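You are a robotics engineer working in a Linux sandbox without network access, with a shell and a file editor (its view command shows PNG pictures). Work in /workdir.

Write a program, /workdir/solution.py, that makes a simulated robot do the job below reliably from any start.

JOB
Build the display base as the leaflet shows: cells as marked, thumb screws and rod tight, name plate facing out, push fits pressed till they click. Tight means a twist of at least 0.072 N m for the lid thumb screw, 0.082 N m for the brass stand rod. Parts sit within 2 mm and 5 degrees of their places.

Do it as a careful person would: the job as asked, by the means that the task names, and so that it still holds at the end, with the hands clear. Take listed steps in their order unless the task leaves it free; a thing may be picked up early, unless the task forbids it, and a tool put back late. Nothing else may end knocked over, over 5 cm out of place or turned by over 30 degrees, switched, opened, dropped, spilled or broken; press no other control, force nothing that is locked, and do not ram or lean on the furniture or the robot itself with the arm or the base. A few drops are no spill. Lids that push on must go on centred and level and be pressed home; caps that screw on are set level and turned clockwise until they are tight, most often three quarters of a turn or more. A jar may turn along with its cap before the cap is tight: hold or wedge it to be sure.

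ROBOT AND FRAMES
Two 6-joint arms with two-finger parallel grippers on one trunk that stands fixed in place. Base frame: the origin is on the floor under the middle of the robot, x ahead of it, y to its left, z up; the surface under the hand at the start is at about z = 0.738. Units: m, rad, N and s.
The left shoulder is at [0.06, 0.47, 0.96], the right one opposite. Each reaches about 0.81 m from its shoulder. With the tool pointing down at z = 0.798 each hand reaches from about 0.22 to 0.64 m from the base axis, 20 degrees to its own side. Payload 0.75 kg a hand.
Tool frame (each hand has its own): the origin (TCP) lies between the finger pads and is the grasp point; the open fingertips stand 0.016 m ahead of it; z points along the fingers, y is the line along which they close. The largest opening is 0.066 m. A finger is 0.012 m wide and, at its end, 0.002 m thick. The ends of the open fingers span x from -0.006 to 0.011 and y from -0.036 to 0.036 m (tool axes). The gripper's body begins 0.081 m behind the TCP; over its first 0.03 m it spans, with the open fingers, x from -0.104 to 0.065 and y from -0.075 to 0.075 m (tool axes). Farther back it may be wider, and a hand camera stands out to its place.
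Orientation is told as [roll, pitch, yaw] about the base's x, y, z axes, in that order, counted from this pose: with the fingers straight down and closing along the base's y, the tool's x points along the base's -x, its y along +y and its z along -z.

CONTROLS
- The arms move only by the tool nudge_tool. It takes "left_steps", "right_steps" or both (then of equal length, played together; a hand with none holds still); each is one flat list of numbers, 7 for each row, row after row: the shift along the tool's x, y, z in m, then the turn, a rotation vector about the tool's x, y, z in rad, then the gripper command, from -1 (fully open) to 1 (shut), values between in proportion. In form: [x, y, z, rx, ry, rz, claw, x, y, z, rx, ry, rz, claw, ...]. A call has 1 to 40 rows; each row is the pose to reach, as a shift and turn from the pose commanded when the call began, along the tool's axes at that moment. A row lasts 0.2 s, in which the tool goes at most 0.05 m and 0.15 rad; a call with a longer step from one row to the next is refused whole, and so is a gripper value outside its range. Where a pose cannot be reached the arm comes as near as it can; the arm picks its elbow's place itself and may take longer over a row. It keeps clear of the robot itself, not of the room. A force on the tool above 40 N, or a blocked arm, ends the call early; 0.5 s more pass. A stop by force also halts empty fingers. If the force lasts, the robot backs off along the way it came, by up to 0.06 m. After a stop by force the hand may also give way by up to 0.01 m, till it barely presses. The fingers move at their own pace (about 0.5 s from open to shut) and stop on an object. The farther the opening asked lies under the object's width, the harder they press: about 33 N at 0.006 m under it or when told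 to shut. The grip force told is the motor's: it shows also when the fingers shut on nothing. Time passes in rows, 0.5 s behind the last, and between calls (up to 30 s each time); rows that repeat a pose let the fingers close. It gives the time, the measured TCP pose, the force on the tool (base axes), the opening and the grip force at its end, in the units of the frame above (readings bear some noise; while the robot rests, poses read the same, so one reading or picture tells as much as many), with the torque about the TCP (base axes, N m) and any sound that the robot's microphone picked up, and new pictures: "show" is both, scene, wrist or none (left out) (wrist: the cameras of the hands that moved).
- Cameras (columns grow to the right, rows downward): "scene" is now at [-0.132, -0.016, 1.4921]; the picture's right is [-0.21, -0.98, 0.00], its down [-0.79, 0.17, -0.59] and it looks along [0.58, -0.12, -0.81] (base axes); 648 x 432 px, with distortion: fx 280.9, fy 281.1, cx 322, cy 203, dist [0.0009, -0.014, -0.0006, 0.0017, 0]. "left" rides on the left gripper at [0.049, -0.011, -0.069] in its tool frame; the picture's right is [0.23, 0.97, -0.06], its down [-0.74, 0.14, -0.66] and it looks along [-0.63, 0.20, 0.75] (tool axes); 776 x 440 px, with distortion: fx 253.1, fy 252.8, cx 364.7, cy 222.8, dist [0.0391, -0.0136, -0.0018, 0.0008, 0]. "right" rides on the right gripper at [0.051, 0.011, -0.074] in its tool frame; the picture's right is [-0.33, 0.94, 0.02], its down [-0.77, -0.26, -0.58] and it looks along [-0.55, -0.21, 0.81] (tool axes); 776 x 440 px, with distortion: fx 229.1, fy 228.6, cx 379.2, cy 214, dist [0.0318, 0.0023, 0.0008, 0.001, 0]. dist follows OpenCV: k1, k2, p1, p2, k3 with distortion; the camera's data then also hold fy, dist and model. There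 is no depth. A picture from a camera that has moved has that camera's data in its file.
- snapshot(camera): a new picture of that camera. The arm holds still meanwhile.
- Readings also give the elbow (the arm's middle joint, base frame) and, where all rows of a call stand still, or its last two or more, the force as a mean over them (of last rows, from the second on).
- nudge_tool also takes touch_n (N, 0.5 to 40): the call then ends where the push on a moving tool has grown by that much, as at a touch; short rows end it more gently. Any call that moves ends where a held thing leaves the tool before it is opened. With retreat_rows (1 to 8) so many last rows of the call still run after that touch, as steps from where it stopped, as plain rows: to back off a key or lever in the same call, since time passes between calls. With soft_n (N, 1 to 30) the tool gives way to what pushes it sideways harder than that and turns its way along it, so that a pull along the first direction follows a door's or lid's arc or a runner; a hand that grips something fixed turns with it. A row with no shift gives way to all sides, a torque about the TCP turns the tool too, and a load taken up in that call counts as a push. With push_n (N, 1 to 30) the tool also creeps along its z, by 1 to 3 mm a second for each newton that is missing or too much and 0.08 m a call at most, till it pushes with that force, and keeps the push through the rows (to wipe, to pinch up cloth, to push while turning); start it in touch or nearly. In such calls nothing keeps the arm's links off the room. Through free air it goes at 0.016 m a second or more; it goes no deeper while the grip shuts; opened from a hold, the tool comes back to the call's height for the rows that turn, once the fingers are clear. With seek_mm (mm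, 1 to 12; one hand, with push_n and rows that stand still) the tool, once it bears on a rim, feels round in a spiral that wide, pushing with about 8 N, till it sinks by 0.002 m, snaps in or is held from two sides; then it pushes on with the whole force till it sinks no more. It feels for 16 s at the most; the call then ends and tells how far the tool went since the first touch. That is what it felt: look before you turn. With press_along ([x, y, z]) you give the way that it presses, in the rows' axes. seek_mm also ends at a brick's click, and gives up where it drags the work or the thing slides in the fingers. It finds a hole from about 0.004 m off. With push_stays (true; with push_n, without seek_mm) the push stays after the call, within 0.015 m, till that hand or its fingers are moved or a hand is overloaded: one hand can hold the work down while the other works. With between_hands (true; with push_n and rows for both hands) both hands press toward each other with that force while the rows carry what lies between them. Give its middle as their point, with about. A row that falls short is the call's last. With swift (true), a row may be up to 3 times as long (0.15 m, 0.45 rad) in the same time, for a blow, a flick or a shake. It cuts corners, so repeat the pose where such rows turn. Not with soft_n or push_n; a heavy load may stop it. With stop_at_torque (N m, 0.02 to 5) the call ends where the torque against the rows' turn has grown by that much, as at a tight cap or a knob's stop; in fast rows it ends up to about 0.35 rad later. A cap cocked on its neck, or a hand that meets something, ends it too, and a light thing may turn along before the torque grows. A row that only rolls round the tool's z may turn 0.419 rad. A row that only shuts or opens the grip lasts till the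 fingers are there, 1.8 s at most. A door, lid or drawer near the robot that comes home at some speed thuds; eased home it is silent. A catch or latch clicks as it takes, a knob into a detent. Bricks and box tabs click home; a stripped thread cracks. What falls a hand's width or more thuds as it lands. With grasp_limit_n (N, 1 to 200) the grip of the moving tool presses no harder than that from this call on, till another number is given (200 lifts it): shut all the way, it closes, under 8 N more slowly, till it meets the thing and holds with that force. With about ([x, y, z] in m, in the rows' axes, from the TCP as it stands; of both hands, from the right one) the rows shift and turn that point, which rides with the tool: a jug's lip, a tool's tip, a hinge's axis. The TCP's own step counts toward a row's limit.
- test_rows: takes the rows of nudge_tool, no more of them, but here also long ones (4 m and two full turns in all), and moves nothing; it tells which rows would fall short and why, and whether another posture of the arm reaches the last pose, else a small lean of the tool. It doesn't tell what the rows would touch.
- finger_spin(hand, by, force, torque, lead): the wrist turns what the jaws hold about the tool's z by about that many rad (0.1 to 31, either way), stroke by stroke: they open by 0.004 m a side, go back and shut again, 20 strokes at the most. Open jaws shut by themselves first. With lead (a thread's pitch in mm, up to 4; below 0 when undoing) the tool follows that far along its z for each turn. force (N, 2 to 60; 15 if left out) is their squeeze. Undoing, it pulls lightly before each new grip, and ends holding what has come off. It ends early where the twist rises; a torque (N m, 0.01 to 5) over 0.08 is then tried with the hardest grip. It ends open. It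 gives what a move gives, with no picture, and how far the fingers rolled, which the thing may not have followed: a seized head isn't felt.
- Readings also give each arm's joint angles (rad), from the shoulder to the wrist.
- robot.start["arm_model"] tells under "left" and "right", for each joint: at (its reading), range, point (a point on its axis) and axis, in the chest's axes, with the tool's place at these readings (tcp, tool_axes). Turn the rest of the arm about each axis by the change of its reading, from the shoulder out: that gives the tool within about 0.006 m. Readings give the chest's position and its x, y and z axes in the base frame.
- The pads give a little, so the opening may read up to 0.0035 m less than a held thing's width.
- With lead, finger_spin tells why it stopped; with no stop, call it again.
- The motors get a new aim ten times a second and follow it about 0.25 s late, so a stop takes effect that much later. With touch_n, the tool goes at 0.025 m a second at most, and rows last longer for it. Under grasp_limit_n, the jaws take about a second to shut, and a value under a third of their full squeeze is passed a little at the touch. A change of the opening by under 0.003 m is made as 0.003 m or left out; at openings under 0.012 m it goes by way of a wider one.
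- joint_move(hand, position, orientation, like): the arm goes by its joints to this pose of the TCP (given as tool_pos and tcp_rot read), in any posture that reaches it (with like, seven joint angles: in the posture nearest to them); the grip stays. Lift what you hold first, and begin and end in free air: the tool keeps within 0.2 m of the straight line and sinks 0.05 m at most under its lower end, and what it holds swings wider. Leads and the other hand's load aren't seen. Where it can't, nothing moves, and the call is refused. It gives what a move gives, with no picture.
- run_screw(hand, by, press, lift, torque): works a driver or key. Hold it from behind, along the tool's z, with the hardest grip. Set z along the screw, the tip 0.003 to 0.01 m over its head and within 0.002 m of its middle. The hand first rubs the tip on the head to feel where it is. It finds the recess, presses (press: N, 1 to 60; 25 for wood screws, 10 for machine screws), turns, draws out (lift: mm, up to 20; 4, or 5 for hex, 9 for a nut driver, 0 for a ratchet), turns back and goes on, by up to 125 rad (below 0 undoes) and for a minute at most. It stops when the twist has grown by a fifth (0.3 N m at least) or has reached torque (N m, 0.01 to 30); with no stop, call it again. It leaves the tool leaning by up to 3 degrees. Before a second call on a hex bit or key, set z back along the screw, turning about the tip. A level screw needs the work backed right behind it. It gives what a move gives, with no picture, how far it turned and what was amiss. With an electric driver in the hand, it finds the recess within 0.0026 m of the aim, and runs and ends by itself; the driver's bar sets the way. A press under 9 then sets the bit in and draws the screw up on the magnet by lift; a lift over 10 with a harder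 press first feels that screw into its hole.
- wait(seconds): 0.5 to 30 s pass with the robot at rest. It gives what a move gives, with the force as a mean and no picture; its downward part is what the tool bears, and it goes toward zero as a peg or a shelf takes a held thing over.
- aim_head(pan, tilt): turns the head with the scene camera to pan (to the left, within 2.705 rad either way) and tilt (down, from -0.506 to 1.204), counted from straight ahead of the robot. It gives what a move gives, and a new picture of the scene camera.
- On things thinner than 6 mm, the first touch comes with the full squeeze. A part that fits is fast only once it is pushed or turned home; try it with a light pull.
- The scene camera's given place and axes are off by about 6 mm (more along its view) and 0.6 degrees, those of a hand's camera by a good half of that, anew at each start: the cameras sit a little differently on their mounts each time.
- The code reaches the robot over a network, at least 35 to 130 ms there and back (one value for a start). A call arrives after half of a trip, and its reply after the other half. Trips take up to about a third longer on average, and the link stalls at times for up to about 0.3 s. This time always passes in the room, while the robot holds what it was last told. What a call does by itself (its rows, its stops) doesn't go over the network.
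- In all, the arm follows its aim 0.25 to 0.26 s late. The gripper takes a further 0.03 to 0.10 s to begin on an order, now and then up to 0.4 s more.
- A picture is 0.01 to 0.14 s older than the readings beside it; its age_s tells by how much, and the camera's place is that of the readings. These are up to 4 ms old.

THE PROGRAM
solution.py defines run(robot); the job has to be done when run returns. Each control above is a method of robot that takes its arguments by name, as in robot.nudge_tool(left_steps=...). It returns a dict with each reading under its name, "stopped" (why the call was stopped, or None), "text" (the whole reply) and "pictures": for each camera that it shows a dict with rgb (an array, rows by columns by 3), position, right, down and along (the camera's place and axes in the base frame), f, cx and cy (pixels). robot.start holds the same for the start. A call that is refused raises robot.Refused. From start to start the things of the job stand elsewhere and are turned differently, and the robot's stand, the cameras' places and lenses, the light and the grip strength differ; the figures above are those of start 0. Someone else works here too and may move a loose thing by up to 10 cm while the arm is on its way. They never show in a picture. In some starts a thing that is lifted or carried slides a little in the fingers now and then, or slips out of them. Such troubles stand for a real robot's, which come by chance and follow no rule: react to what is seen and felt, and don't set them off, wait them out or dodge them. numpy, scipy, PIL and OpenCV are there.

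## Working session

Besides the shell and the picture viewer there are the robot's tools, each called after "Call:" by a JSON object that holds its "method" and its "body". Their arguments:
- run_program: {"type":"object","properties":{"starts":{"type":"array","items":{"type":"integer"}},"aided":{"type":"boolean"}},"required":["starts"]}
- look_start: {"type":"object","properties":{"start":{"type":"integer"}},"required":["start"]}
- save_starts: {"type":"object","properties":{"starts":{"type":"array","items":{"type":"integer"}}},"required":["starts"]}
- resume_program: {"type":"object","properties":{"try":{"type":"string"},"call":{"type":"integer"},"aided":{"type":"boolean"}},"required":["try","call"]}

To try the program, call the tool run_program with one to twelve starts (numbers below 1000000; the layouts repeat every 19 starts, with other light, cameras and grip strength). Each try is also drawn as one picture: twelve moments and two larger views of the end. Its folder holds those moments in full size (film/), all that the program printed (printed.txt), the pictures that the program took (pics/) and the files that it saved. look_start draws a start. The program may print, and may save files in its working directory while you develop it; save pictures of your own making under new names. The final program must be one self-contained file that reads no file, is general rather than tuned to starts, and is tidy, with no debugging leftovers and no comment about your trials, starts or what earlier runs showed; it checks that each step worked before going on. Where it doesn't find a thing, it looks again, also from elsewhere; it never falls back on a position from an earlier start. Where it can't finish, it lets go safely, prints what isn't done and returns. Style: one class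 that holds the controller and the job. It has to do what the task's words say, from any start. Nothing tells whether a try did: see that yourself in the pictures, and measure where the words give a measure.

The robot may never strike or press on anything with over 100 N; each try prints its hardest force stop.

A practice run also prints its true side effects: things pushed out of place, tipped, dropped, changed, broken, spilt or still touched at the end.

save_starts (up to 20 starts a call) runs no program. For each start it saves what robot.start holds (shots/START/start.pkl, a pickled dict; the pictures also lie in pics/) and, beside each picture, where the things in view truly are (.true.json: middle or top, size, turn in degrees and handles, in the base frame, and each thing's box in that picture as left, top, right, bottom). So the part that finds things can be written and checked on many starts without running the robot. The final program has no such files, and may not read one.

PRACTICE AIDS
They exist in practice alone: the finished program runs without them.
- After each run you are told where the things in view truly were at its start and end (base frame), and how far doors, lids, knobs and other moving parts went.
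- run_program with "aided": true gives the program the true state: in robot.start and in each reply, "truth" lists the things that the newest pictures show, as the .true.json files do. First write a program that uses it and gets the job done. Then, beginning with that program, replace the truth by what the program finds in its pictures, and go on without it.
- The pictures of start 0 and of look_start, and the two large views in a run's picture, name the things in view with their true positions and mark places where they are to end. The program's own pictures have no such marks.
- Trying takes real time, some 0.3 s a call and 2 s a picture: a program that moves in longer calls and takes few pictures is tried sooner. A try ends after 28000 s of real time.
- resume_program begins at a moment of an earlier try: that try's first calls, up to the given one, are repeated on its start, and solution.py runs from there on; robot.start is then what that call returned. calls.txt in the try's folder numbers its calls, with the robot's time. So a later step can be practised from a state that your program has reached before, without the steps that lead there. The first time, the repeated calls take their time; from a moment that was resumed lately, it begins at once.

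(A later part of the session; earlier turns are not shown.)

```bash
cd /workdir; cat src/o_plan.py src/s_job.py
```

```text
    # ------------------------------------------------------------ choosing grasps

    def grasps(self, grips):
        """All ways to take a part by some of GRIPS, each with the tool's turn in the part's frame."""
        return [Record(R=rz(angle * DEG) @ ry(pitch * DEG) @ POINTING_DOWN, point=np.array(point) * self.scale * MM,
                       width=width * self.scale * MM, depths=np.array(depths) * MM, pitch=pitch, cost=0.1 * rank + 2 * (max(depths) < 0))
                for rank, (point, angles, width, depths) in enumerate(grips)
                for angle in angles for pitch in np.arange(-135, 136, 7.5)]

    def grasp_pose(self, grasp, P, depth):
        """The pose of the tool that grips a part lying at P."""
        return P @ pose(grasp.R, grasp.point) @ pose(p=depth * UP - TIP)

    def strain(self, q, T):
        """How awkward a posture is."""
        tilt = math.acos(np.clip(-T[2, 2], -1, 1))
        return (tilt ** 2 + 0.3 * tilt + 3 * max(0.75 - q[2], 0) + 3 * max(0.5 - q[4], 0)
                + 2 * max(abs(q[5]) - 2.7, 0) + 0.02 * abs(q[5]))

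    def station(self, part, P, final=False):
        """How each arm can hold a part at P, as {(hand, grasp): [(cost, part pose)]}, leaving obstacles for later."""
        fold, ways = SYMMETRY[part.kind], {}
        poses = [P @ pose(rz(2 * math.pi * k / fold)) for k in range(fold)]
        grasps = self.grasps(GRIPS[part.kind] + ([] if final else SPARE_GRIPS.get(part.kind, [])))
        low, high, blind = BLIND_PITCHES.get(part.kind, (0, 0, 0))
        for (number, grasp), S in itertools.product(enumerate(grasps), poses):
            _, slant, rise = S[2, :3] @ grasp.R
            if rise < 0.05 and abs(slant) < 0.55:
                T = self.grasp_pose(grasp, S, grasp.depths[0])
                for arm in self.arms.values():
                    q = self.joints(arm, T)
                    if q is not None and q[2] > 0.5 and abs(q[5]) < 2.95:
                        cost = (self.strain(q, T) + 4 * slant ** 2) * (1 if final else 0.6)
                        ways.setdefault((arm.hand, number), []).append((cost + final * blind * (low < grasp.pitch < high), S))
        tippy = [(other.model, other.pose) for other in self.loose("plate") + self.loose("rod")
                 if other is not part and abs(other.pose[2, 2]) > 0.7]
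        return Record(grasps=grasps, margin=(2.5 if final else 4) * MM, obstacles=self.scenery(part) + self.furniture, tippy=tippy,
                      ways={key: sorted(way, key=lambda option: option[0]) for key, way in ways.items()}, checked={})

    def clear_way(self, station, key, grasp, depth):
        """The cheapest way of a station for one arm and grasp in which the hand has room: (cost, part pose, opening) or None."""
        if (key, depth) not in station.checked:
            arm, best = self.arms[key[0]], None
            for (cost, S), (margin, extra) in itertools.product(station.ways[key], ((station.margin, 0), (1.75 * MM, 0.6))):
                T, opening = self.grasp_pose(grasp, S, depth), grasp.width + 2 * margin
                room = 0 if best and cost + extra >= best[0] else self.room(T, opening, station.obstacles, grasp.width)
                if room > 0.3 * MM:
                    berth = min(gap_between(hand_at(shifted(T, rise * UP), opening), station.tippy, 7 * MM) for rise in (0, 0.012))
                    cost += extra + 0.35 * max(2 - room / MM, 0) + 0.05 * (7 - berth / MM) ** 2
                    if (not best or cost < best[0]) and self.line(arm, T, shifted(T, 0.055 * UP)):
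                        best = (cost, S, opening)
            station.checked[key, depth] = best
        return station.checked[key, depth]

    def room(self, T, width, obstacles, shut=None):
        """The gap left round the hand at T, as it shuts to a width and on its way up; its body needs more than its fingers."""
        gap = 3 * MM
        for rise, opening in ((0, width), (0.012, width), (0.035, width), *([(0, shut)] if shut else [])):
            *fingers, body = hand_at(shifted(T, rise * UP), opening)
            gap = min(gap_between([body], obstacles, gap + 4 * MM) - 4 * MM, gap_between(fingers, obstacles, gap))
            if gap < 0:
                break
        return gap

    def link(self, part, start, end):
        """The best single grasp that takes a part from one station to another, or None."""
        grasps, own, best = start.grasps, [(part.model, np.eye(4))], None
        keys = sorted((start.ways[key][0][0] + end.ways[key][0][0] + grasps[key[1]].cost, key)
                      for key in start.ways if key in end.ways)
        for least, key in keys:
            grasp = grasps[key[1]]
            for rank, depth in enumerate(grasp.depths):
                if best and least + 0.15 * rank + 0.05 >= best.cost:
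                    break
                *fingers, body = hand_at(self.grasp_pose(grasp, np.eye(4), depth), grasp.width + 8 * MM)
                if gap_between(fingers, own, MM) < 0.6 * MM or gap_between([body], own, 5 * MM) < 4 * MM:
                    continue
                pick = self.clear_way(start, key, grasp, depth)
                place = pick and self.clear_way(end, key, grasp, depth)
                if place and (not best or pick[0] + place[0] + grasp.cost + 0.15 * rank < best.cost):
                    best = Record(cost=pick[0] + place[0] + grasp.cost + 0.15 * rank, arm=self.arms[key[0]], grasp=grasp,
                                  depth=depth, start=pick[1], end=place[1], opening=pick[2], release=place[2])
        return best

    def free_spots(self, part):
        """Places on the mat with room to put a part down, those within easy reach of both arms first."""
        shoulders = np.array([apply(inv(self.kit), SHOULDER[hand])[:2] for hand in HANDS])
        size = norm(part.model.high - part.model.low) / 2
        x, y = np.meshgrid(np.arange(-0.36, 0.37, 0.015), np.arange(-0.135, 0.1, 0.015))
        spots = np.c_[x.ravel(), y.ravel(), np.full(x.size, MM)]
        room = np.minimum(0.4 * self.scale - abs(spots[:, 0]), 0.15 * self.scale - abs(spots[:, 1] + 0.02)) + 0.01
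        spots = apply(self.mat.pose, spots)
        for model, T in self.scenery(part):
            points = apply(T, model.frame)
            points = points[points[:, 2] > MM, :2][::2]
            room = np.minimum(room, norm(spots[:, None, :2] - points).min(1, initial=1))
        cost = norm(spots[:, None, :2] - shoulders).max(1) + 4 * np.maximum(size + 0.03 - room, 0)
        chosen = []
        for spot in spots[np.argsort(cost)][room[np.argsort(cost)] > size + 0.005]:
            if len(chosen) < 5 and all(norm(spot - other) > 0.06 for other in chosen):
                chosen.append(spot * (1, 1, 0))
        return chosen

    def route(self, part, goal):
        """The next carry toward a goal: straight there, or else to a spot from which one or two more carries will do."""
        start, end = self.station(part, part.pose), self.station(part, goal, final=True)
        routes, stops = [[self.link(part, start, end)]], []

        def cost(links):
            return sum(link.cost for link in links) + (0.7 + part.relays) * (len(links) - 1) if all(links) else math.inf

        for face, spot in itertools.product(FACES[part.kind][part.kind in THREADS:], self.free_spots(part)):
            if min(map(cost, routes)) < (math.inf if stops else 1.7):
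                break
            for rest in rest_poses(part.kind, part.model, face, 8):
                stop = self.station(part, shifted(rest, spot))
                stop.there = self.link(part, start, stop)
                stops.append(stop)
                routes.append([stop.there, stop.there and self.link(part, stop, end)])
        for first, second in itertools.product(sorted(stops, key=lambda stop: cost([stop.there])), stops):
            if first.there and not any(map(all, routes)) and (last := self.link(part, second, end)):
                routes.append([first.there, self.link(part, first, second), last])
        best = min(routes, key=cost)
        if all(best):
            best[0].cost, best[0].final = cost(best), len(best) == 1
            return best[0]
        return None
    # ------------------------------------------------------------ the job

    def loose(self, kind):
        return [part for part in self.parts if part.kind == kind and not part.step]

    def nearest_arm(self, point):
        return min(self.arms.values(), key=lambda arm: norm(apply(self.kit, point) - SHOULDER[arm.hand]) + 0.04 * arm.parked)

    def seek(self, kind, point=None):
        """Looks for a missing part: round the point where it was last, then all over the table."""
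        rounds = [[np.array([side * x, y, 0]) * MM for x, y in SURVEY_SPOTS] for side in (1, -1)]
        if point is not None:
            rounds = [[point * (1, 1, 0)] * 3, *sorted(rounds, key=lambda points: norm(np.mean(points, 0) - point))]
        for points in rounds:
            if sum(part.kind == kind for part in self.parts) < COUNTS[kind]:
                self.search(self.look_round(self.nearest_arm(np.mean(points, 0)), points, 0.22))

    def fetch(self, step):
        """Takes up a part for a step in a grasp that suits its place; on the way it may be put down and taken anew."""
        for _ in range(8):
            if not self.loose(step.kind):
                self.seek(step.kind)
            for self.in_work in self.loose(step.kind):
                if not self.in_work.read:
                    self.read_plate(self.in_work)
            plans = [(plan.cost, number, plan, part) for number, part in enumerate(self.loose(step.kind))
                     if (plan := self.route(part, self.goal(step)))]
            if not plans:
                raise Setback(f"no {step.kind} is found that a hand can take")
            _, _, plan, self.in_work = min(plans)
            plan.step, plan.twin = step, inv(self.goal(step)) @ plan.end
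            if step.kind == "lid" and plan.final:
                self.preview(plan)
            if self.pick(self.in_work, plan):
                if plan.final:
                    return plan.arm
                self.put_down(plan.arm, plan.end)
                self.in_work.relays += 1
                self.in_work.read = step.kind != "plate"
        raise Setback(f"no grasp takes the {step.kind} to its place")

    def preview(self, plan):
        """Looks at the box in the posture of a plan's end, before the load hides it."""
        self.call_up(plan.arm).claw = -1.0
        self.travel(plan.arm, shifted(self.grasp_pose(plan.grasp, plan.end, plan.depth), 0.045 * UP))
        if not self.observe(plan.arm).shows_box:
            raise Setback("the box is not where it was")

    def place(self, step):
        arm = self.fetch(step)
        part = arm.load
        self.insert(arm)
        if not part.fast:
            self.grip(arm, 0.05)
            if not self.seated([self.observe(arm)], part):
                raise Setback(f"the {part.kind} does not sit in its place")

    def fasten(self, part):
        self.in_work = part
        if part.kind in PRESSES:
            self.poke(part)
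        elif part.kind in THREADS:
            self.tighten(part)
        part.fast = True

    def undone(self):
        """What is left to do, in order, as (step, part in its seat or None); both screws go in before one is tightened."""
        seats = [(step, next((part for part in self.parts if part.step is step), None)) for step in self.steps]
        kinds = [step.kind for step in self.steps]
        return sorted((seat for seat in seats if not (seat[1] and seat[1].fast)),
                      key=lambda seat: (kinds.index(seat[0].kind), bool(seat[1]) and seat[0].kind == "screw"))

    def free_hands(self):
        """Lets go of whatever is held, where it is safe, and draws the hands up."""
        for arm in self.arms.values():
            part = arm.load
            if part and part.fast:
                part.step = part.plan.step
            if part and not part.step and arm.width > MM:
                self.lift(arm, 0.035)
                self.put_back(arm)
            elif not arm.parked:
                self.press(arm, [0])
                self.grip(arm, arm.width + 6 * MM)
                if part:
                    part.pose, arm.load = self.tool(arm) @ part.in_hand, None
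                self.lift(arm, 0.04)

    def recover(self, stubborn):
        """Frees the hands and looks anew at the part in work; one that stubbornly won't click will be taken out again."""
        self.free_hands()
        part = self.in_work
        if not part or part.fast:
            return
        point = apply(part.pose, part.model.middle)
        if part.step and not (stubborn and part.kind in PRESSES):
            if self.seated(self.look_round(self.nearest_arm(point), [point] * 2, 0.19), part):
                return
        self.forget(part)
        self.seek(part.kind, point)

    def build(self):
        """Works through the leaflet; after a setback the step is taken up again from what the cameras then show."""
        setbacks, upset = {}, False
        while self.undone():
            key = id(self.undone()[0][0])
            try:
                if upset:
                    self.recover(stubborn=setbacks.get(key, 0) % 3 == 0)
                upset = False
                for step, part in self.undone()[:1]:
                    self.fasten(part) if part else self.place(step)
            except (Setback, self.robot.Refused) as setback:
                self.say(setback)
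                setbacks[key], upset = setbacks.get(key, 0) + 1, True
                if setbacks[key] > PATIENCE:
                    return
            for step, part in itertools.product(self.steps, self.parts):
                if part.step is step and part.fast:
                    part.pose = self.goal(step)

    def take_stock(self):
        views = self.survey()
        self.search(views)
        self.read_marks(views)

    def withdraw(self):
        if any(arm.load for arm in self.arms.values()) or self.undone():
            self.free_hands()
        for arm in self.arms.values():
            self.park(arm)

    def run(self):
        for stages in ((self.take_stock, self.build), (self.withdraw,)):
            try:
                for stage in stages:
                    stage()
            except (Setback, self.robot.Refused) as setback:
                self.say(setback)
        left = [step.kind + (" (not fast)" if part else "") for step, part in self.undone()]
        print("Not done: " + ", ".join(left) if left else "The display base is built.")

    def say(self, setback):
        print(f"Setback: {setback}")


def run(robot):
    cv2.setNumThreads(1)
    Builder(robot).run()
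```

```bash
cd /workdir; cat src/e_find.py; for r in runs/034_*; do echo == $r; grep -n -E "SETBACK|GIVE UP|Error" $r/log.txt | cut -c1-190; done
```

```text
# ---------------------------------------------------------------- finding things

def plan_view(view, xs, ys, z, pitch):
    """The picture as a map of the level z: the places of its cells, their pixels and their colours."""
    x, y = np.meshgrid(np.arange(*xs, pitch), np.arange(*ys, pitch))
    places = np.stack([x, y, np.full_like(x, z)], -1)
    pixels = project(view, places)
    return places, pixels, between_pixels(view.rgb, pixels)


def moved_view(view, T):
    return Record(**{**vars(view), "pose": T @ view.pose})


def find_kit(view):
    """Finds the bright oblong mat with the box from the head: the kit's pose, its scale and the share of edges met."""
    level, scale, pitch = 0.747, 0.96, 4 * MM
    size = np.array([800, 300]) * scale * MM / pitch
    guesses = []
    for yaw in np.arange(-130, -49, 2) * DEG:
        places, _, rgb = plan_view(moved_view(view, pose(rz(-yaw))), (-0.9, 0.9), (0, 0.9), level, pitch)
        red = np.log(rgb[..., 0] + 12)
        inner, edge, outer = (cv2.boxFilter(red, -1, tuple((size + ring).astype(int) | 1), normalize=False)
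                              for ring in (-14, 0, 14))
        score = (edge - inner) / (size.prod() - (size - 14).prod()) - (outer - edge) / ((size + 14).prod() - size.prod())
        guesses.append((score.max(), yaw, places.reshape(-1, 3)[score.argmax()]))
    _, yaw, middle = max(guesses, key=lambda guess: guess[0])
    kit = pose(rz(yaw)) @ pose(p=middle + (0, 20 * MM, 0))
    models = solid(box_shapes(), scale), solid(mat_shapes(), scale)
    eye = view.pose[:3, 3]
    for rough in (1, 0.4):
        doubt = np.c_[spread((10, 6, 0), (0.4, 0.4, 1.5), kit), np.r_[0.025 * (kit[:3, 3] - eye), 0, 0, 0]]
        result = fit([view], [(model, kit) for model in models], [], kit[:3, 3], rough * doubt, 3)
        kit = result.move @ kit
    stretch = (eye[2] - level) / (eye[2] - kit[2, 3])
    return pose(rz(math.atan2(kit[1, 0], kit[0, 0])), eye + stretch * (kit[:3, 3] - eye)), scale * stretch, result.share


def find_leaflet(view):
    """The leaflet that leans back behind the mat, as a list of obstacles."""
    places, _, rgb = plan_view(view, (-0.4, 0.36), (-0.1, 0.42), TABLE_LEVEL * MM, 4 * MM)
    red = rgb[..., 0]
    bright = (red > 0.7 * np.median(red[places[..., 1] < 0.1])) & (places[..., 1] > 0.145)
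    bright = ndimage.binary_opening(ndimage.binary_closing(bright, np.ones((1, 25))), np.ones((2, 15)))
    if not bright.any():
        return []
    low, high = places[bright].min(0), places[bright].max(0)
    board = solid([block("white", (low[0] / MM - 20, high[0] / MM + 20), (0, 60), (0, 330))], 1)
    return [(board, pose(rx(-33 * DEG), (0, low[1], low[2])))]


def ground(things, places):
    """The height of the things' top under each place."""
    sky = np.array([0, 0, 8.0])
    rays = unit(places.reshape(-1, 3) - sky)
    depth = cast(things, sky, rays)[0]
    return np.maximum(sky[2] + depth * rays[:, 2], TABLE_LEVEL * MM).reshape(places.shape[:-1])


def expect(view, things):
    """Notes in a view which stuff each pixel would show with only these things there, and how it would look."""
    rows, columns = view.valid.shape
    view.grid = np.stack(np.meshgrid(np.arange(0.0, columns, 2), np.arange(0.0, rows, 2)), -1)
    hits = cast([*things, *view.cover], view.pose[:3, 3], rays_through(view, view.grid.reshape(-1, 2)))
    view.depth, view.stuff = (a.reshape(view.grid.shape[:2]) for a in hits[:2])
    view.depth[ndimage.binary_dilation(view.stuff == STUFF["finger"], iterations=5) | ~view.valid[::2, ::2]] = 0
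    view.tints = TINTS.astype(np.float32)
    for name, affected in (("mat", slice(None)), ("table", STUFF["table"])):
        sample = view.log[::2, ::2][(view.stuff == STUFF[name]) & (view.depth > 0) & (view.depth < 0.45)]
        if len(sample) > 200:
            view.tints[affected] += np.median(sample, 0) - view.tints[STUFF[name]]


def expect_too(view, model, T):
    """Adds one more thing to what a view is expected to show."""
    frame = project(view, apply(T, model.frame))
    near = ((view.grid >= frame.min(0)) & (view.grid <= frame.max(0))).all(-1)
    depth, stuff = cast([(model, T)], view.pose[:3, 3], rays_through(view, view.grid[near]))[:2]
    view.stuff[near] = np.where(depth < view.depth[near], stuff, view.stuff[near])
    view.depth[near] = np.minimum(depth, view.depth[near])


def likeness(view, colours, stuff):
    """The log likelihood that log colours belong to a stuff."""
    red, green, blue = np.moveaxis(np.maximum(colours, colours[..., 1:2] - 1.1) - view.tints[stuff], -1, 0)
    odd = (np.stack([green, red - green, blue - green], -1) / VARIETY[stuff]) ** 2
    return -4 * np.log1p(odd.sum(-1) / 5) - np.log(VARIETY[stuff]).sum(-1)


def evidence(view, pixels, stuffs):
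    """How much (-1 to 1) pixels speak for the likeliest of some stuffs rather than for what is expected there."""
    colours = at_pixels(view.log, pixels)
    best = np.max([likeness(view, colours, stuff) for stuff in stuffs], 0)
    rival = np.maximum(likeness(view, colours, at_pixels(view.stuff, pixels / 2)), 0)
    return np.tanh((best - rival) / 3)


def in_sight(view, points, pixels):
    return at_pixels(view.depth, pixels / 2) > norm(points - view.pose[:3, 3]) - 4 * MM


def colour_match(views, model, T):
    """How much (-1 to 1) the pictures' colours speak for a part at the pose T."""
    marks = [np.zeros(3)]
    for view in views:
        frame = project(view, apply(T, model.frame))
        pixels = np.stack(np.meshgrid(*np.linspace(frame.min(0), frame.max(0), 26).T), -1).reshape(-1, 2)
        depth, stuff = cast([(model, T)], view.pose[:3, 3], rays_through(view, pixels))[:2]
        shown = (depth < at_pixels(view.depth, pixels / 2) + 2 * MM) & (stuff != STUFF["unknown"])
        marks.append(evidence(view, pixels[shown], [stuff[shown]]))
    return np.concatenate(marks).mean()


def coloured_spots(views, kind, model, things):
    """The places just above the known things at which all pictures show a part's main colour."""
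    pitch, size = 3 * MM, np.sort(model.high - model.low)
    x, y = np.meshgrid(np.arange(-0.53, 0.53, pitch), np.arange(-0.23, 0.26, pitch))
    floor = np.stack([x, y, np.minimum(ground(things, np.stack([x, y, 0 * x], -1)), 0.04)], -1)
    floor[..., 2] = ndimage.grey_opening(floor[..., 2], 13)
    points = floor + np.array(MAIN_COLOURS[kind][1])[:, None, None, None] * MM * UP
    total, count = np.zeros((2, *points.shape[:-1]), np.float32)
    for view in views:
        close = norm(floor[..., :2] - view.pose[:2, 3]) < 1.3 * view.pose[2, 3]
        pixels = project(view, points[:, close])
        seen = in_sight(view, points[:, close], pixels)
        total[:, close] += seen * at_pixels(view.marks, pixels / 2)
        count[:, close] += seen
    sure = np.maximum(total / (count + 0.4), 0).max(0)
    too_wide = ndimage.uniform_filter(sure, int((2 * size[1] + 0.02) / pitch)) > 0.45
    sure *= ~ndimage.maximum_filter(too_wide, int((2 * size[1] + 0.05) / pitch))
    blobs = ndimage.gaussian_filter(sure, 0.22 * size[1] / pitch) - ndimage.gaussian_filter(sure, size[1] / pitch)
    peaks = (blobs == ndimage.maximum_filter(blobs, 9)) & (blobs > 0.02)
    return floor[peaks][np.argsort(-blobs[peaks])[:10]]


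def rough_pose(views, poses, model, body, spot, slack):
    """The pose near a spot in which points of a part cover the most pixels of their colour; slack lets it rise and lean."""
    random = np.random.default_rng(int(10 * slack))
    extent = norm(np.ptp(apply(poses[0], model.frame), axis=0)[:2])
    sizes = np.array([0.17 * extent, 0.17 * extent, 5 * MM * slack, 5 * DEG * slack, 5 * DEG * slack, 15 * DEG])
    poses = np.array(poses) @ pose(p=model.middle)
    guesses = np.c_[random.normal(size=(1200, 6)), random.integers(len(poses), size=1200)]
    for jitter, keep in ((0.6, 25), (0.35, 12), (0.2, 8), (0.1, 5), (0, 1)):
        T = poses[guesses[:, 6].astype(int)]
        T[:, :3, :3] = Rotation.from_rotvec(guesses[:, 3:6] * sizes[3:]).as_matrix() @ T[:, :3, :3]
        T[:, :3, 3] += spot + guesses[:, :3] * sizes[:3]
        points = (body - model.middle) @ T[:, :3, :3].transpose(0, 2, 1) + T[:, None, :3, 3]
        score = sum(at_pixels(view.marks, project(view, points) / 2).mean(1) for view in views) / len(views)
        best = np.argsort(0.004 * (guesses[:, 2:5] ** 2).sum(1) - score)[:keep]
        guesses = np.r_[guesses[best], guesses[random.choice(best, 300)] + random.normal(size=(300, 7)) * np.r_[[jitter] * 6, 0]]
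    return T[best[0]] @ pose(p=-model.middle), score[best[0]]


def merit(views, kind, model, things, T, share):
    """Scores a pose of a loose part by its edges, its colours and whether it rests on something; about 1 is sure."""
    gap = 0 if kind == "rod" else gap_between([(model, T)], things, 0.01)
    return share + 0.5 * min(colour_match(views, model, T), 0.55) - 0.06 * max(abs(gap) / MM - 1.2, 0)


def part_at(views, kind, model, things, spot):
    """The best pose for a part near a spot, with its score."""
    body = np.concatenate([wire_frame(shape) for shape in PART_SHAPES[kind] if shape.stuff in MAIN_COLOURS[kind][0]])
    body = (body.mean(0) + (body - body.mean(0)) * np.random.default_rng(0).uniform(0.7, 1, (len(body), 1))) * model.unit
    body = np.random.default_rng(0).permutation(body)[:70]
    best = Record(score=0.0, pose=None)
    for slack, (number, face) in itertools.product((0.2, 1.0, 0.7), enumerate(FACES[kind])):
        guess, hint = rough_pose(views, rest_poses(kind, model, face, 24), model, body, spot, slack)
        middle = apply(guess, model.middle)
        doubt = spread((2.5, 2.5, 3.5 * slack), (6 * slack, 6 * slack, 5))
        for yaw in () if hint < -0.2 else (0,) if SYMMETRY[kind] > 1 and abs(face[2, 2]) > 0.99 else (0, math.pi):
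            T = pose(turn(yaw * guess[:3, :3] @ face[2]), middle) @ pose(p=-middle) @ guess
            for rough in (1, 0.4):
                result = fit(views, [(model, T)], things, middle, rough * doubt, 2.5, swell=swell_of(model))
                T = result.move @ T
                if result.share < 0.35:
                    break
            else:
                score = merit(views, kind, model, things, T, result.share) - 0.1 * bool(number)
                if score > best.score + 0.02:
                    best = Record(score=score, pose=T)
        if best.score > 1.08 or (slack == 1 and number == len(FACES[kind]) - 1 and best.score < 0.3):
            break
    return best


def find_parts(views, kind, model, things, wanted):
    """Up to so many loose parts of one kind among the things that the views expect, the surest first."""
    for view in views:
        view.marks = evidence(view, view.grid, [STUFF[name] for name in MAIN_COLOURS[kind][0]]) * (view.depth > 0)
        if kind == "plate":
            view.marks = (view.marks + 2 * ndimage.maximum_filter(view.marks, 3)) / 3
    chosen = []
    for spot in coloured_spots(views, kind, model, things):
        above = spot + MAIN_COLOURS[kind][1][-1] * MM * UP
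        near = sorted((view for view in views if in_sight(view, above, project(view, above))),
                      key=lambda view: norm(view.pose[:3, 3] - spot))[:7]
        find = near and part_at(near, kind, model, things, spot)
        if find and find.score:
            rivals = [other for other in chosen if gap_between([(model, find.pose)], [(model, other.pose)], MM) < -1.2 * MM
                      or norm(apply(find.pose, model.middle) - apply(other.pose, model.middle)) < 0.01]
            if all(find.score > other.score for other in rivals):
                chosen = [other for other in chosen if not any(other is rival for rival in rivals)] + [find]
        if sum(find.score > 1 for find in chosen) >= wanted:
            break
    return sorted(chosen, key=lambda find: -find.score)


SURVEY_SPOTS = ((60, -20), (20, 100), (30, -120), (190, -110), (330, -110), (420, -20), (320, 80), (170, 90), (80, 0))


== runs/034_start19
501:[360] SETBACK the screw does not sit in its place place<build
929:[641] SETBACK the right arm was stopped: stopped in row 4 (right hand): the force on the tool passed its limit at 40 N (the readings are from after the stop); the commanded pose is now t
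955:[661] SETBACK the lamp does not click poke<fasten<build
1112:TypeError: Dev.lettering() takes 3 positional arguments but 4 were given
1114:[753] GIVE UP plate
1161:[785] SETBACK the rod does not sit in its place place<build
1189:[799] SETBACK no rod is found that a hand can take fetch<place<build
1208:[808] SETBACK no rod is found that a hand can take fetch<place<build
1209:[808] GIVE UP rod
== runs/034_start20
289:[203] SETBACK the right arm was stopped: stopped in row 23 (right hand): the held thing left the tool; the commanded pose is now the measured one halted<send<bear<twist<tighten<fasten<bu
479:[329] SETBACK the right arm was stopped: stopped in row 2 (right hand): the held thing left the tool; the commanded pose is now the measured one halted<send<bear<twist<tighten<fasten<bui
591:[402] SETBACK the right arm was stopped: stopped in row 4 (right hand): the force on the tool passed its limit at 40 N (the readings are from after the stop); the commanded pose is now t
617:[422] SETBACK the lamp does not click poke<fasten<build
641:[438] SETBACK the right arm was stopped: stopped in row 4 (right hand): the force on the tool passed its limit at 40 N (the readings are from after the stop); the commanded pose is now t
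642:[438] GIVE UP lamp
730:TypeError: Dev.lettering() takes 3 positional arguments but 4 were given
732:[487] GIVE UP plate
868:[575] SETBACK the right arm was stopped: stopped in row 25 (right hand): the held thing left the tool; the commanded pose is now the measured one halted<send<bear<twist<tighten<fasten<bu
939:[620] SETBACK the left arm was stopped: it fell short halted<follow<slide<settle<pick<fetch<place<build
== runs/034_start22
497:TypeError: Dev.lettering() takes 3 positional arguments but 4 were given
499:[350] GIVE UP plate
545:[380] SETBACK the rod does not sit in its place place<build
== runs/034_start27
446:[311] SETBACK the screw does not sit in its place place<build
568:[386] SETBACK the screw is not where it was recognise<pick<fetch<place<build
585:[395] SETBACK no screw is found that a hand can take fetch<place<build
628:[422] SETBACK no screw is found that a hand can take fetch<place<build
629:[422] GIVE UP screw
867:[574] SETBACK the fingers missed the cap pick<fetch<place<build
999:[650] SETBACK the cap does not find its seat insert<place<build
1116:TypeError: Dev.lettering() takes 3 positional arguments but 4 were given
1118:[717] GIVE UP plate
== runs/034_start29
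424:[314] SETBACK the lamp does not click poke<fasten<build
507:TypeError: Dev.lettering() takes 3 positional arguments but 4 were given
509:[358] GIVE UP plate
== runs/034_start30
443:[311] SETBACK the lamp does not click poke<fasten<build
539:[370] SETBACK the left arm can't reach that far travel<insert<place<build
592:[407] SETBACK the left arm was stopped: stopped in row 4 (left hand): the held thing left the tool; the commanded pose is now the measured one halted<send<bear<press<press_home<push_in<i
668:[459] SETBACK the lamp does not click poke<fasten<build
669:[459] GIVE UP lamp
692:TypeError: Dev.lettering() takes 3 positional arguments but 4 were given
694:[464] GIVE UP plate
== runs/034_start33
== runs/034_start34
228:[169] SETBACK the left arm was stopped: stopped in row 13 (left hand): the held thing left the tool; the commanded pose is now the measured one halted<send<follow<travel<insert<place<bui
363:[258] SETBACK the right arm was stopped: stopped in row 23 (right hand): the held thing left the tool; the commanded pose is now the measured one halted<send<bear<twist<tighten<fasten<bu
640:[436] SETBACK the left arm was stopped: stopped in row 4 (left hand): the force on the tool passed its limit at 40 N (the readings are from after the stop); the commanded pose is now the
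664:[454] SETBACK the lamp does not click poke<fasten<build
690:[474] SETBACK the lamp does not click poke<fasten<build
691:[474] GIVE UP lamp
754:[518] SETBACK the lamp does not click poke<fasten<build
799:TypeError: Dev.lettering() takes 3 positional arguments but 4 were given
801:[540] GIVE UP plate
863:[585] SETBACK the rod does not sit in its place place<build
899:[603] SETBACK no rod is found that a hand can take fetch<place<build
918:[613] SETBACK no rod is found that a hand can take fetch<place<build
919:[613] GIVE UP rod
```

```bash
cd /workdir; grep PROBE runs/034_start22/log.txt | cut -c1-110 | awk '{$1="";$2=""; print}' | sed 's/box.*//' | paste -sd'|' | sed 's/ screw//g; s/TRUE \[[^]]*\]//g' | fold -w 3000; cat dev/lg.sh dev/kind.sh
```

```text
  -4 -2.9 -0.09 -0.141|  -8 -6.6 -0.07 -0.202|  -12 -10.6 -0.14 -0.204|  -16 -14.7 -0.09 -0.183|  -20 -18.9 -0.09 -0.139  yaw 6.0 tilt 0 |  -24 -23.1 -0.08 -0.108|  -28 -26.7 -0.13 -0.174|  -32 -31.0 -0.03 -0.121|  -36 -35.0 -0.05 -0.118|  -40 -39.3 -0.05 -0.081  yaw 27.0 tilt 0 |  -50 -49.1 -0.07 -0.109|  -60 -59.2 -0.04 -0.099  yaw 47.0 tilt 0 |  -80 -79.1 -0.08 -0.106  yaw 67.0 tilt 0 |  -100 -99.3 -0.01 -0.066  yaw 87.0 tilt 0 |  -90 -90.3 0.06 0.099|  -80 -80.2 0.03 0.081  yaw 68.0 tilt 0 |  -70 -70.0 0.01 0.055|  -60 -60.0 -0.02 0.049  yaw 48.0 tilt 0 |  -50 -49.9 0.01 0.038|  -40 -40.6 0.13 0.152  yaw 29.0 tilt 0 |  -36 -36.0 0.06 0.045|  -32 -32.6 0.13 0.151|  -28 -28.9 0.15 0.210|  -24 -24.3 0.04 0.096|  -20 -20.7 0.19 0.176  yaw 11.0 tilt 0 |  -16 -17.1 0.15 0.238|  -12 -12.9 0.21 0.208|  -8 -9.0 0.21 0.229|  -4 -5.1 0.24 0.234|  0 -1.1 0.15 0.242  yaw 0.0 tilt 0 |  4 3.1 0.15 0.199|  8 6.9 0.14 0.244|  12 11.0 0.15 0.220|  16 14.9 0.16 0.233|  20 19.1 0.15 0.213  yaw -2.0 tilt 0 |  24 22.5 0.19 0.316|  rod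 -4 -3.2 -0.1 -0.141|  rod -8 -7.2 -0.11 -0.147|  rod -12 -11.2 -0.13 -0.153|  rod -16 -15.2 -0.11 -0.143|  rod -20 -19.6 0.01 -0.068  yaw 34.0 tilt 0 |  rod -24 -23.5 -0.07 -0.096|  rod -28 -27.9 -0.03 -0.023|  rod -32 -32.0 -0.02 -0.009|  rod -36 -36.0 -0.01 -0.009|  rod -40 -39.9 -0.05 -0.026  yaw 54.0 tilt 0 |  rod -50 -49.8 0.0 -0.035|  rod -60 -59.4 -0.06 -0.101  yaw 74.0 tilt 0 |  rod -80 -79.3 0.0 -0.131  yaw 94.0 tilt 0 |  rod -100 -99.5 -0.06 -0.085  yaw 114.0 tilt 0 |  rod -90 -90.0 0.06 -0.004|  rod -80 -80.1 0.0 0.006  yaw 95.0 tilt 0 |  rod -70 -70.4 0.05 0.066|  rod -60 -60.5 0.05 0.074  yaw 75.0 tilt 0 |  rod -50 -50.3 0.05 0.047|  rod -40 -40.1 0.04 0.011  yaw 55.0 tilt 0 |  rod -36 -36.3 0.02 0.039|  rod -32 -32.3 -0.01 0.047|  rod -28 -28.2 0.01 0.035|  rod -24 -24.4 0.01 0.057|  rod -20 -20.4 0.06 0.066  yaw 36.0 tilt 0 |  rod -16 -16.5 0.05 0.078|  rod -12 -12.8 0.08 0.128|  rod -8 -8.8 0.09 0.138|  rod -4 -5.0 0.1 0.167|  rod 0 -1.2 0.13 0.197  yaw 27.0 tilt 0 |  rod 4 3.2 0.12 0.135|  rod 8 7.2 0.1 0.127|  rod 12 11.3 0.07 0.121|  rod 16 14.9 0.13 0.181|  rod 20 19.1 0.12 0.150  yaw 26.0 tilt 0 |  rod 24 23.0 0.12 0.169
#!/bin/bash
# lg.sh RUN [from-call] [to-call] [exclude-regex] [width]
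awk -v a=${2:-0} -v b=${3:-99999} '{if(match($1,/^\[[0-9]+\]/))n=substr($1,2)+0; if(n>=a&&n<=b)print}' /workdir/runs/$1/log.txt | grep -v "TEXT stops so" | grep -v "${4:-follow\|observe\|calib\|saved}" | sed 's/  */ /g;s/\[ /[/g;s/ \]/]/g;s/\. / /g;s/\.\]/]/g;s/-0\([] ]\)/0\1/g' | cut -c1-${5:-190}
#!/bin/bash
# kind.sh RUN kind [include-regex]
awk -v k=$2 '/=====/{on=($4==k)} on' /workdir/runs/$1/log.txt | grep -v "TEXT stops so" | grep "${3:->>\|TEXT\|SEATED\|PICK\|SETBACK}" | sed 's/  */ /g;s/\[ /[/g;s/ \]/]/g;s/\. / /g;s/\.\]/]/g;s/-0\([] ]\)/0\1/g' | cut -c1-${4:-130}
```

```bash
cd /workdir; grep PROBE runs/034_start29/log.txt | cut -c1-110 | awk '{$1="";$2=""; print}' | sed 's/box.*//' | paste -sd'|' | sed 's/ screw//g; s/TRUE \[[^]]*\]//g; s/tilt 0//g; s/  */ /g' | fold -w 3000; dev/kind.sh 034_start29 rod NOTE 120; ls runs/034_start29
```

```text
 -4 -2.4 -0.13 -0.203| -8 -6.5 -0.17 -0.183| -12 -10.4 -0.18 -0.195| -16 -14.9 -0.09 -0.120| -20 -18.7 -0.12 -0.156 yaw 141.0 | -24 -22.9 -0.1 -0.120| -28 -26.6 -0.15 -0.165| -32 -30.4 -0.12 -0.195| -36 -35.1 -0.08 -0.086| -40 -38.7 -0.15 -0.148 yaw 149.0 | -50 -48.6 -0.16 -0.175| -60 -59.2 -0.06 -0.070 yaw 170.0 | -80 -79.0 -0.05 -0.097 yaw -170.0 | -100 -99.2 -0.07 -0.055 yaw -150.0 | -90 -89.5 -0.02 -0.003| -80 -79.7 0.02 0.029 yaw -169.0 | -70 -70.2 -0.02 0.104| -60 -60.2 0.06 0.119 yaw 172.0 | -50 -50.5 0.09 0.165| -40 -40.7 0.11 0.194 yaw 156.0 | -36 -36.8 0.12 0.212| -32 -33.0 0.14 0.248| -28 -28.8 0.14 0.217| -24 -25.0 0.14 0.253| -20 -20.7 0.17 0.205 yaw 143.0 | -16 -16.6 0.14 0.184| -12 -12.8 0.16 0.219| -8 -8.6 0.11 0.190| -4 -4.3 0.12 0.139| 0 -0.9 0.11 0.240 yaw 140.0 | 4 3.1 0.11 0.242| 8 7.3 0.13 0.192| 12 11.1 0.14 0.230| 16 15.4 0.09 0.184| 20 19.5 0.12 0.158 yaw 137.0 | 24 23.3 0.09 0.204| rod -4 -2.9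 -0.06 -0.151| rod -8 -7.0 -0.13 -0.149| rod -12 -10.8 -0.09 -0.180| rod -16 -14.9 -0.11 -0.161| rod -20 -19.1 -0.05 -0.116 yaw 37.0 | rod -24 -23.1 -0.05 -0.119| rod -28 -27.4 -0.05 -0.077| rod -32 -31.1 -0.05 -0.129| rod -36 -35.0 -0.13 -0.132| rod -40 -39.6 -0.02 -0.032 yaw 43.0 | rod -50 -49.5 -0.02 -0.062| rod -60 -59.6 -0.05 -0.041 yaw 63.0 | rod -80 -79.5 -0.04 -0.060 yaw 83.0 | rod -100 -99.7 -0.07 -0.023 yaw 104.0 | rod -90 -90.2 0.05 0.064| rod -80 -80.2 0.0 0.064 yaw 84.0 | rod -70 -70.3 0.05 0.082| rod -60 -60.4 0.02 0.103 yaw 65.0 | rod -50 -50.2 -0.01 0.075| rod -40 -40.6 -0.03 0.133 yaw 45.0 | rod -36 -36.6 0.08 0.137| rod -32 -32.5 0.1 0.122| rod -28 -28.8 0.17 0.172| rod -24 -24.8 0.1 0.169| rod -20 -21.0 0.12 0.204 yaw 38.0 | rod -16 -16.7 0.09 0.162| rod -12 -12.4 0.08 0.102| rod -8 -8.7 0.11 0.159| rod -4 -4.8 0.12 0.175| rod 0 -1.0 0.14 0.204 yaw 38.0 | rod 4 3.2 0.07 0.178| rod 8 7.1 0.14 0.192| rod 12 11.7 0.06 0.089| rod 16 15.2 0.11 0.170| rod 20 19.4 0.14 0.141 yaw 37.0 | rod 24 23.3 0.13 0.150
[398] NOTE 5.34 0.038 tip z 119.8 TRUE [0 0 88] yaw 13.0 tilt 0 box [0.47, -0.141] -88.0
[404] NOTE 4.87 0.030 tip z 117.9 TRUE [0 0 87] yaw 42.0 tilt 0 box [0.47, -0.141] -88.0
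[409] NOTE 4.43 0.048 tip z 119.8 TRUE [0 0 86] yaw 71.0 tilt 0 box [0.47, -0.141] -88.0
[414] NOTE 3.83 0.030 tip z 119.4 TRUE [0 0 86] yaw 98.0 tilt 0 box [0.47, -0.141] -88.0
[419] NOTE 3.26 0.023 tip z 116.6 TRUE [0 0 85] yaw 125.0 tilt 0 box [0.47, -0.141] -88.0
[424] NOTE 2.6 0.029 tip z 117.8 TRUE [0 0 84] yaw 155.0 tilt 0 box [0.47, -0.141] -88.0
[429] NOTE 1.9 0.141 tip z 116.2 TRUE [0 0 84] yaw 37.0 tilt 0 box [0.47, -0.141] -88.0
[434] NOTE 1.33 0.135 tip z 115.2 TRUE [0 0 84] yaw 36.0 tilt 0 box [0.47, -0.141] -88.0
[498] NOTE 0.83 0.152 tip z 114.0 TRUE [0 0 84] yaw 36.0 tilt 0 box [0.471, -0.141] -88.0
[503] NOTE -0.43 0.132 tip z 115.9 TRUE [0 -1 84] yaw 35.0 tilt 0 box [0.471, -0.141] -88.0
[508] NOTE -0.4 0.128 tip z 116.0 TRUE [0 0 84] yaw 34.0 tilt 0 box [0.47, -0.141] -88.0
built.py
calls.txt
crops
film
film.png
joints.pkl
log.txt
pics
printed.txt
solution.py
state_116.pkl
state_135.pkl
state_167.pkl
state_220.pkl
state_239.pkl
state_277.pkl
state_286.pkl
state_330.pkl
state_341.pkl
state_356.pkl
state_36.pkl
state_361.pkl
state_372.pkl
state_389.pkl
state_436.pkl
state_47.pkl
state_491.pkl
state_510.pkl
state_519.pkl
state_545.pkl
state_63.pkl
state_72.pkl
state_89.pkl
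state_s36.pkl
v
views_36.pkl
```

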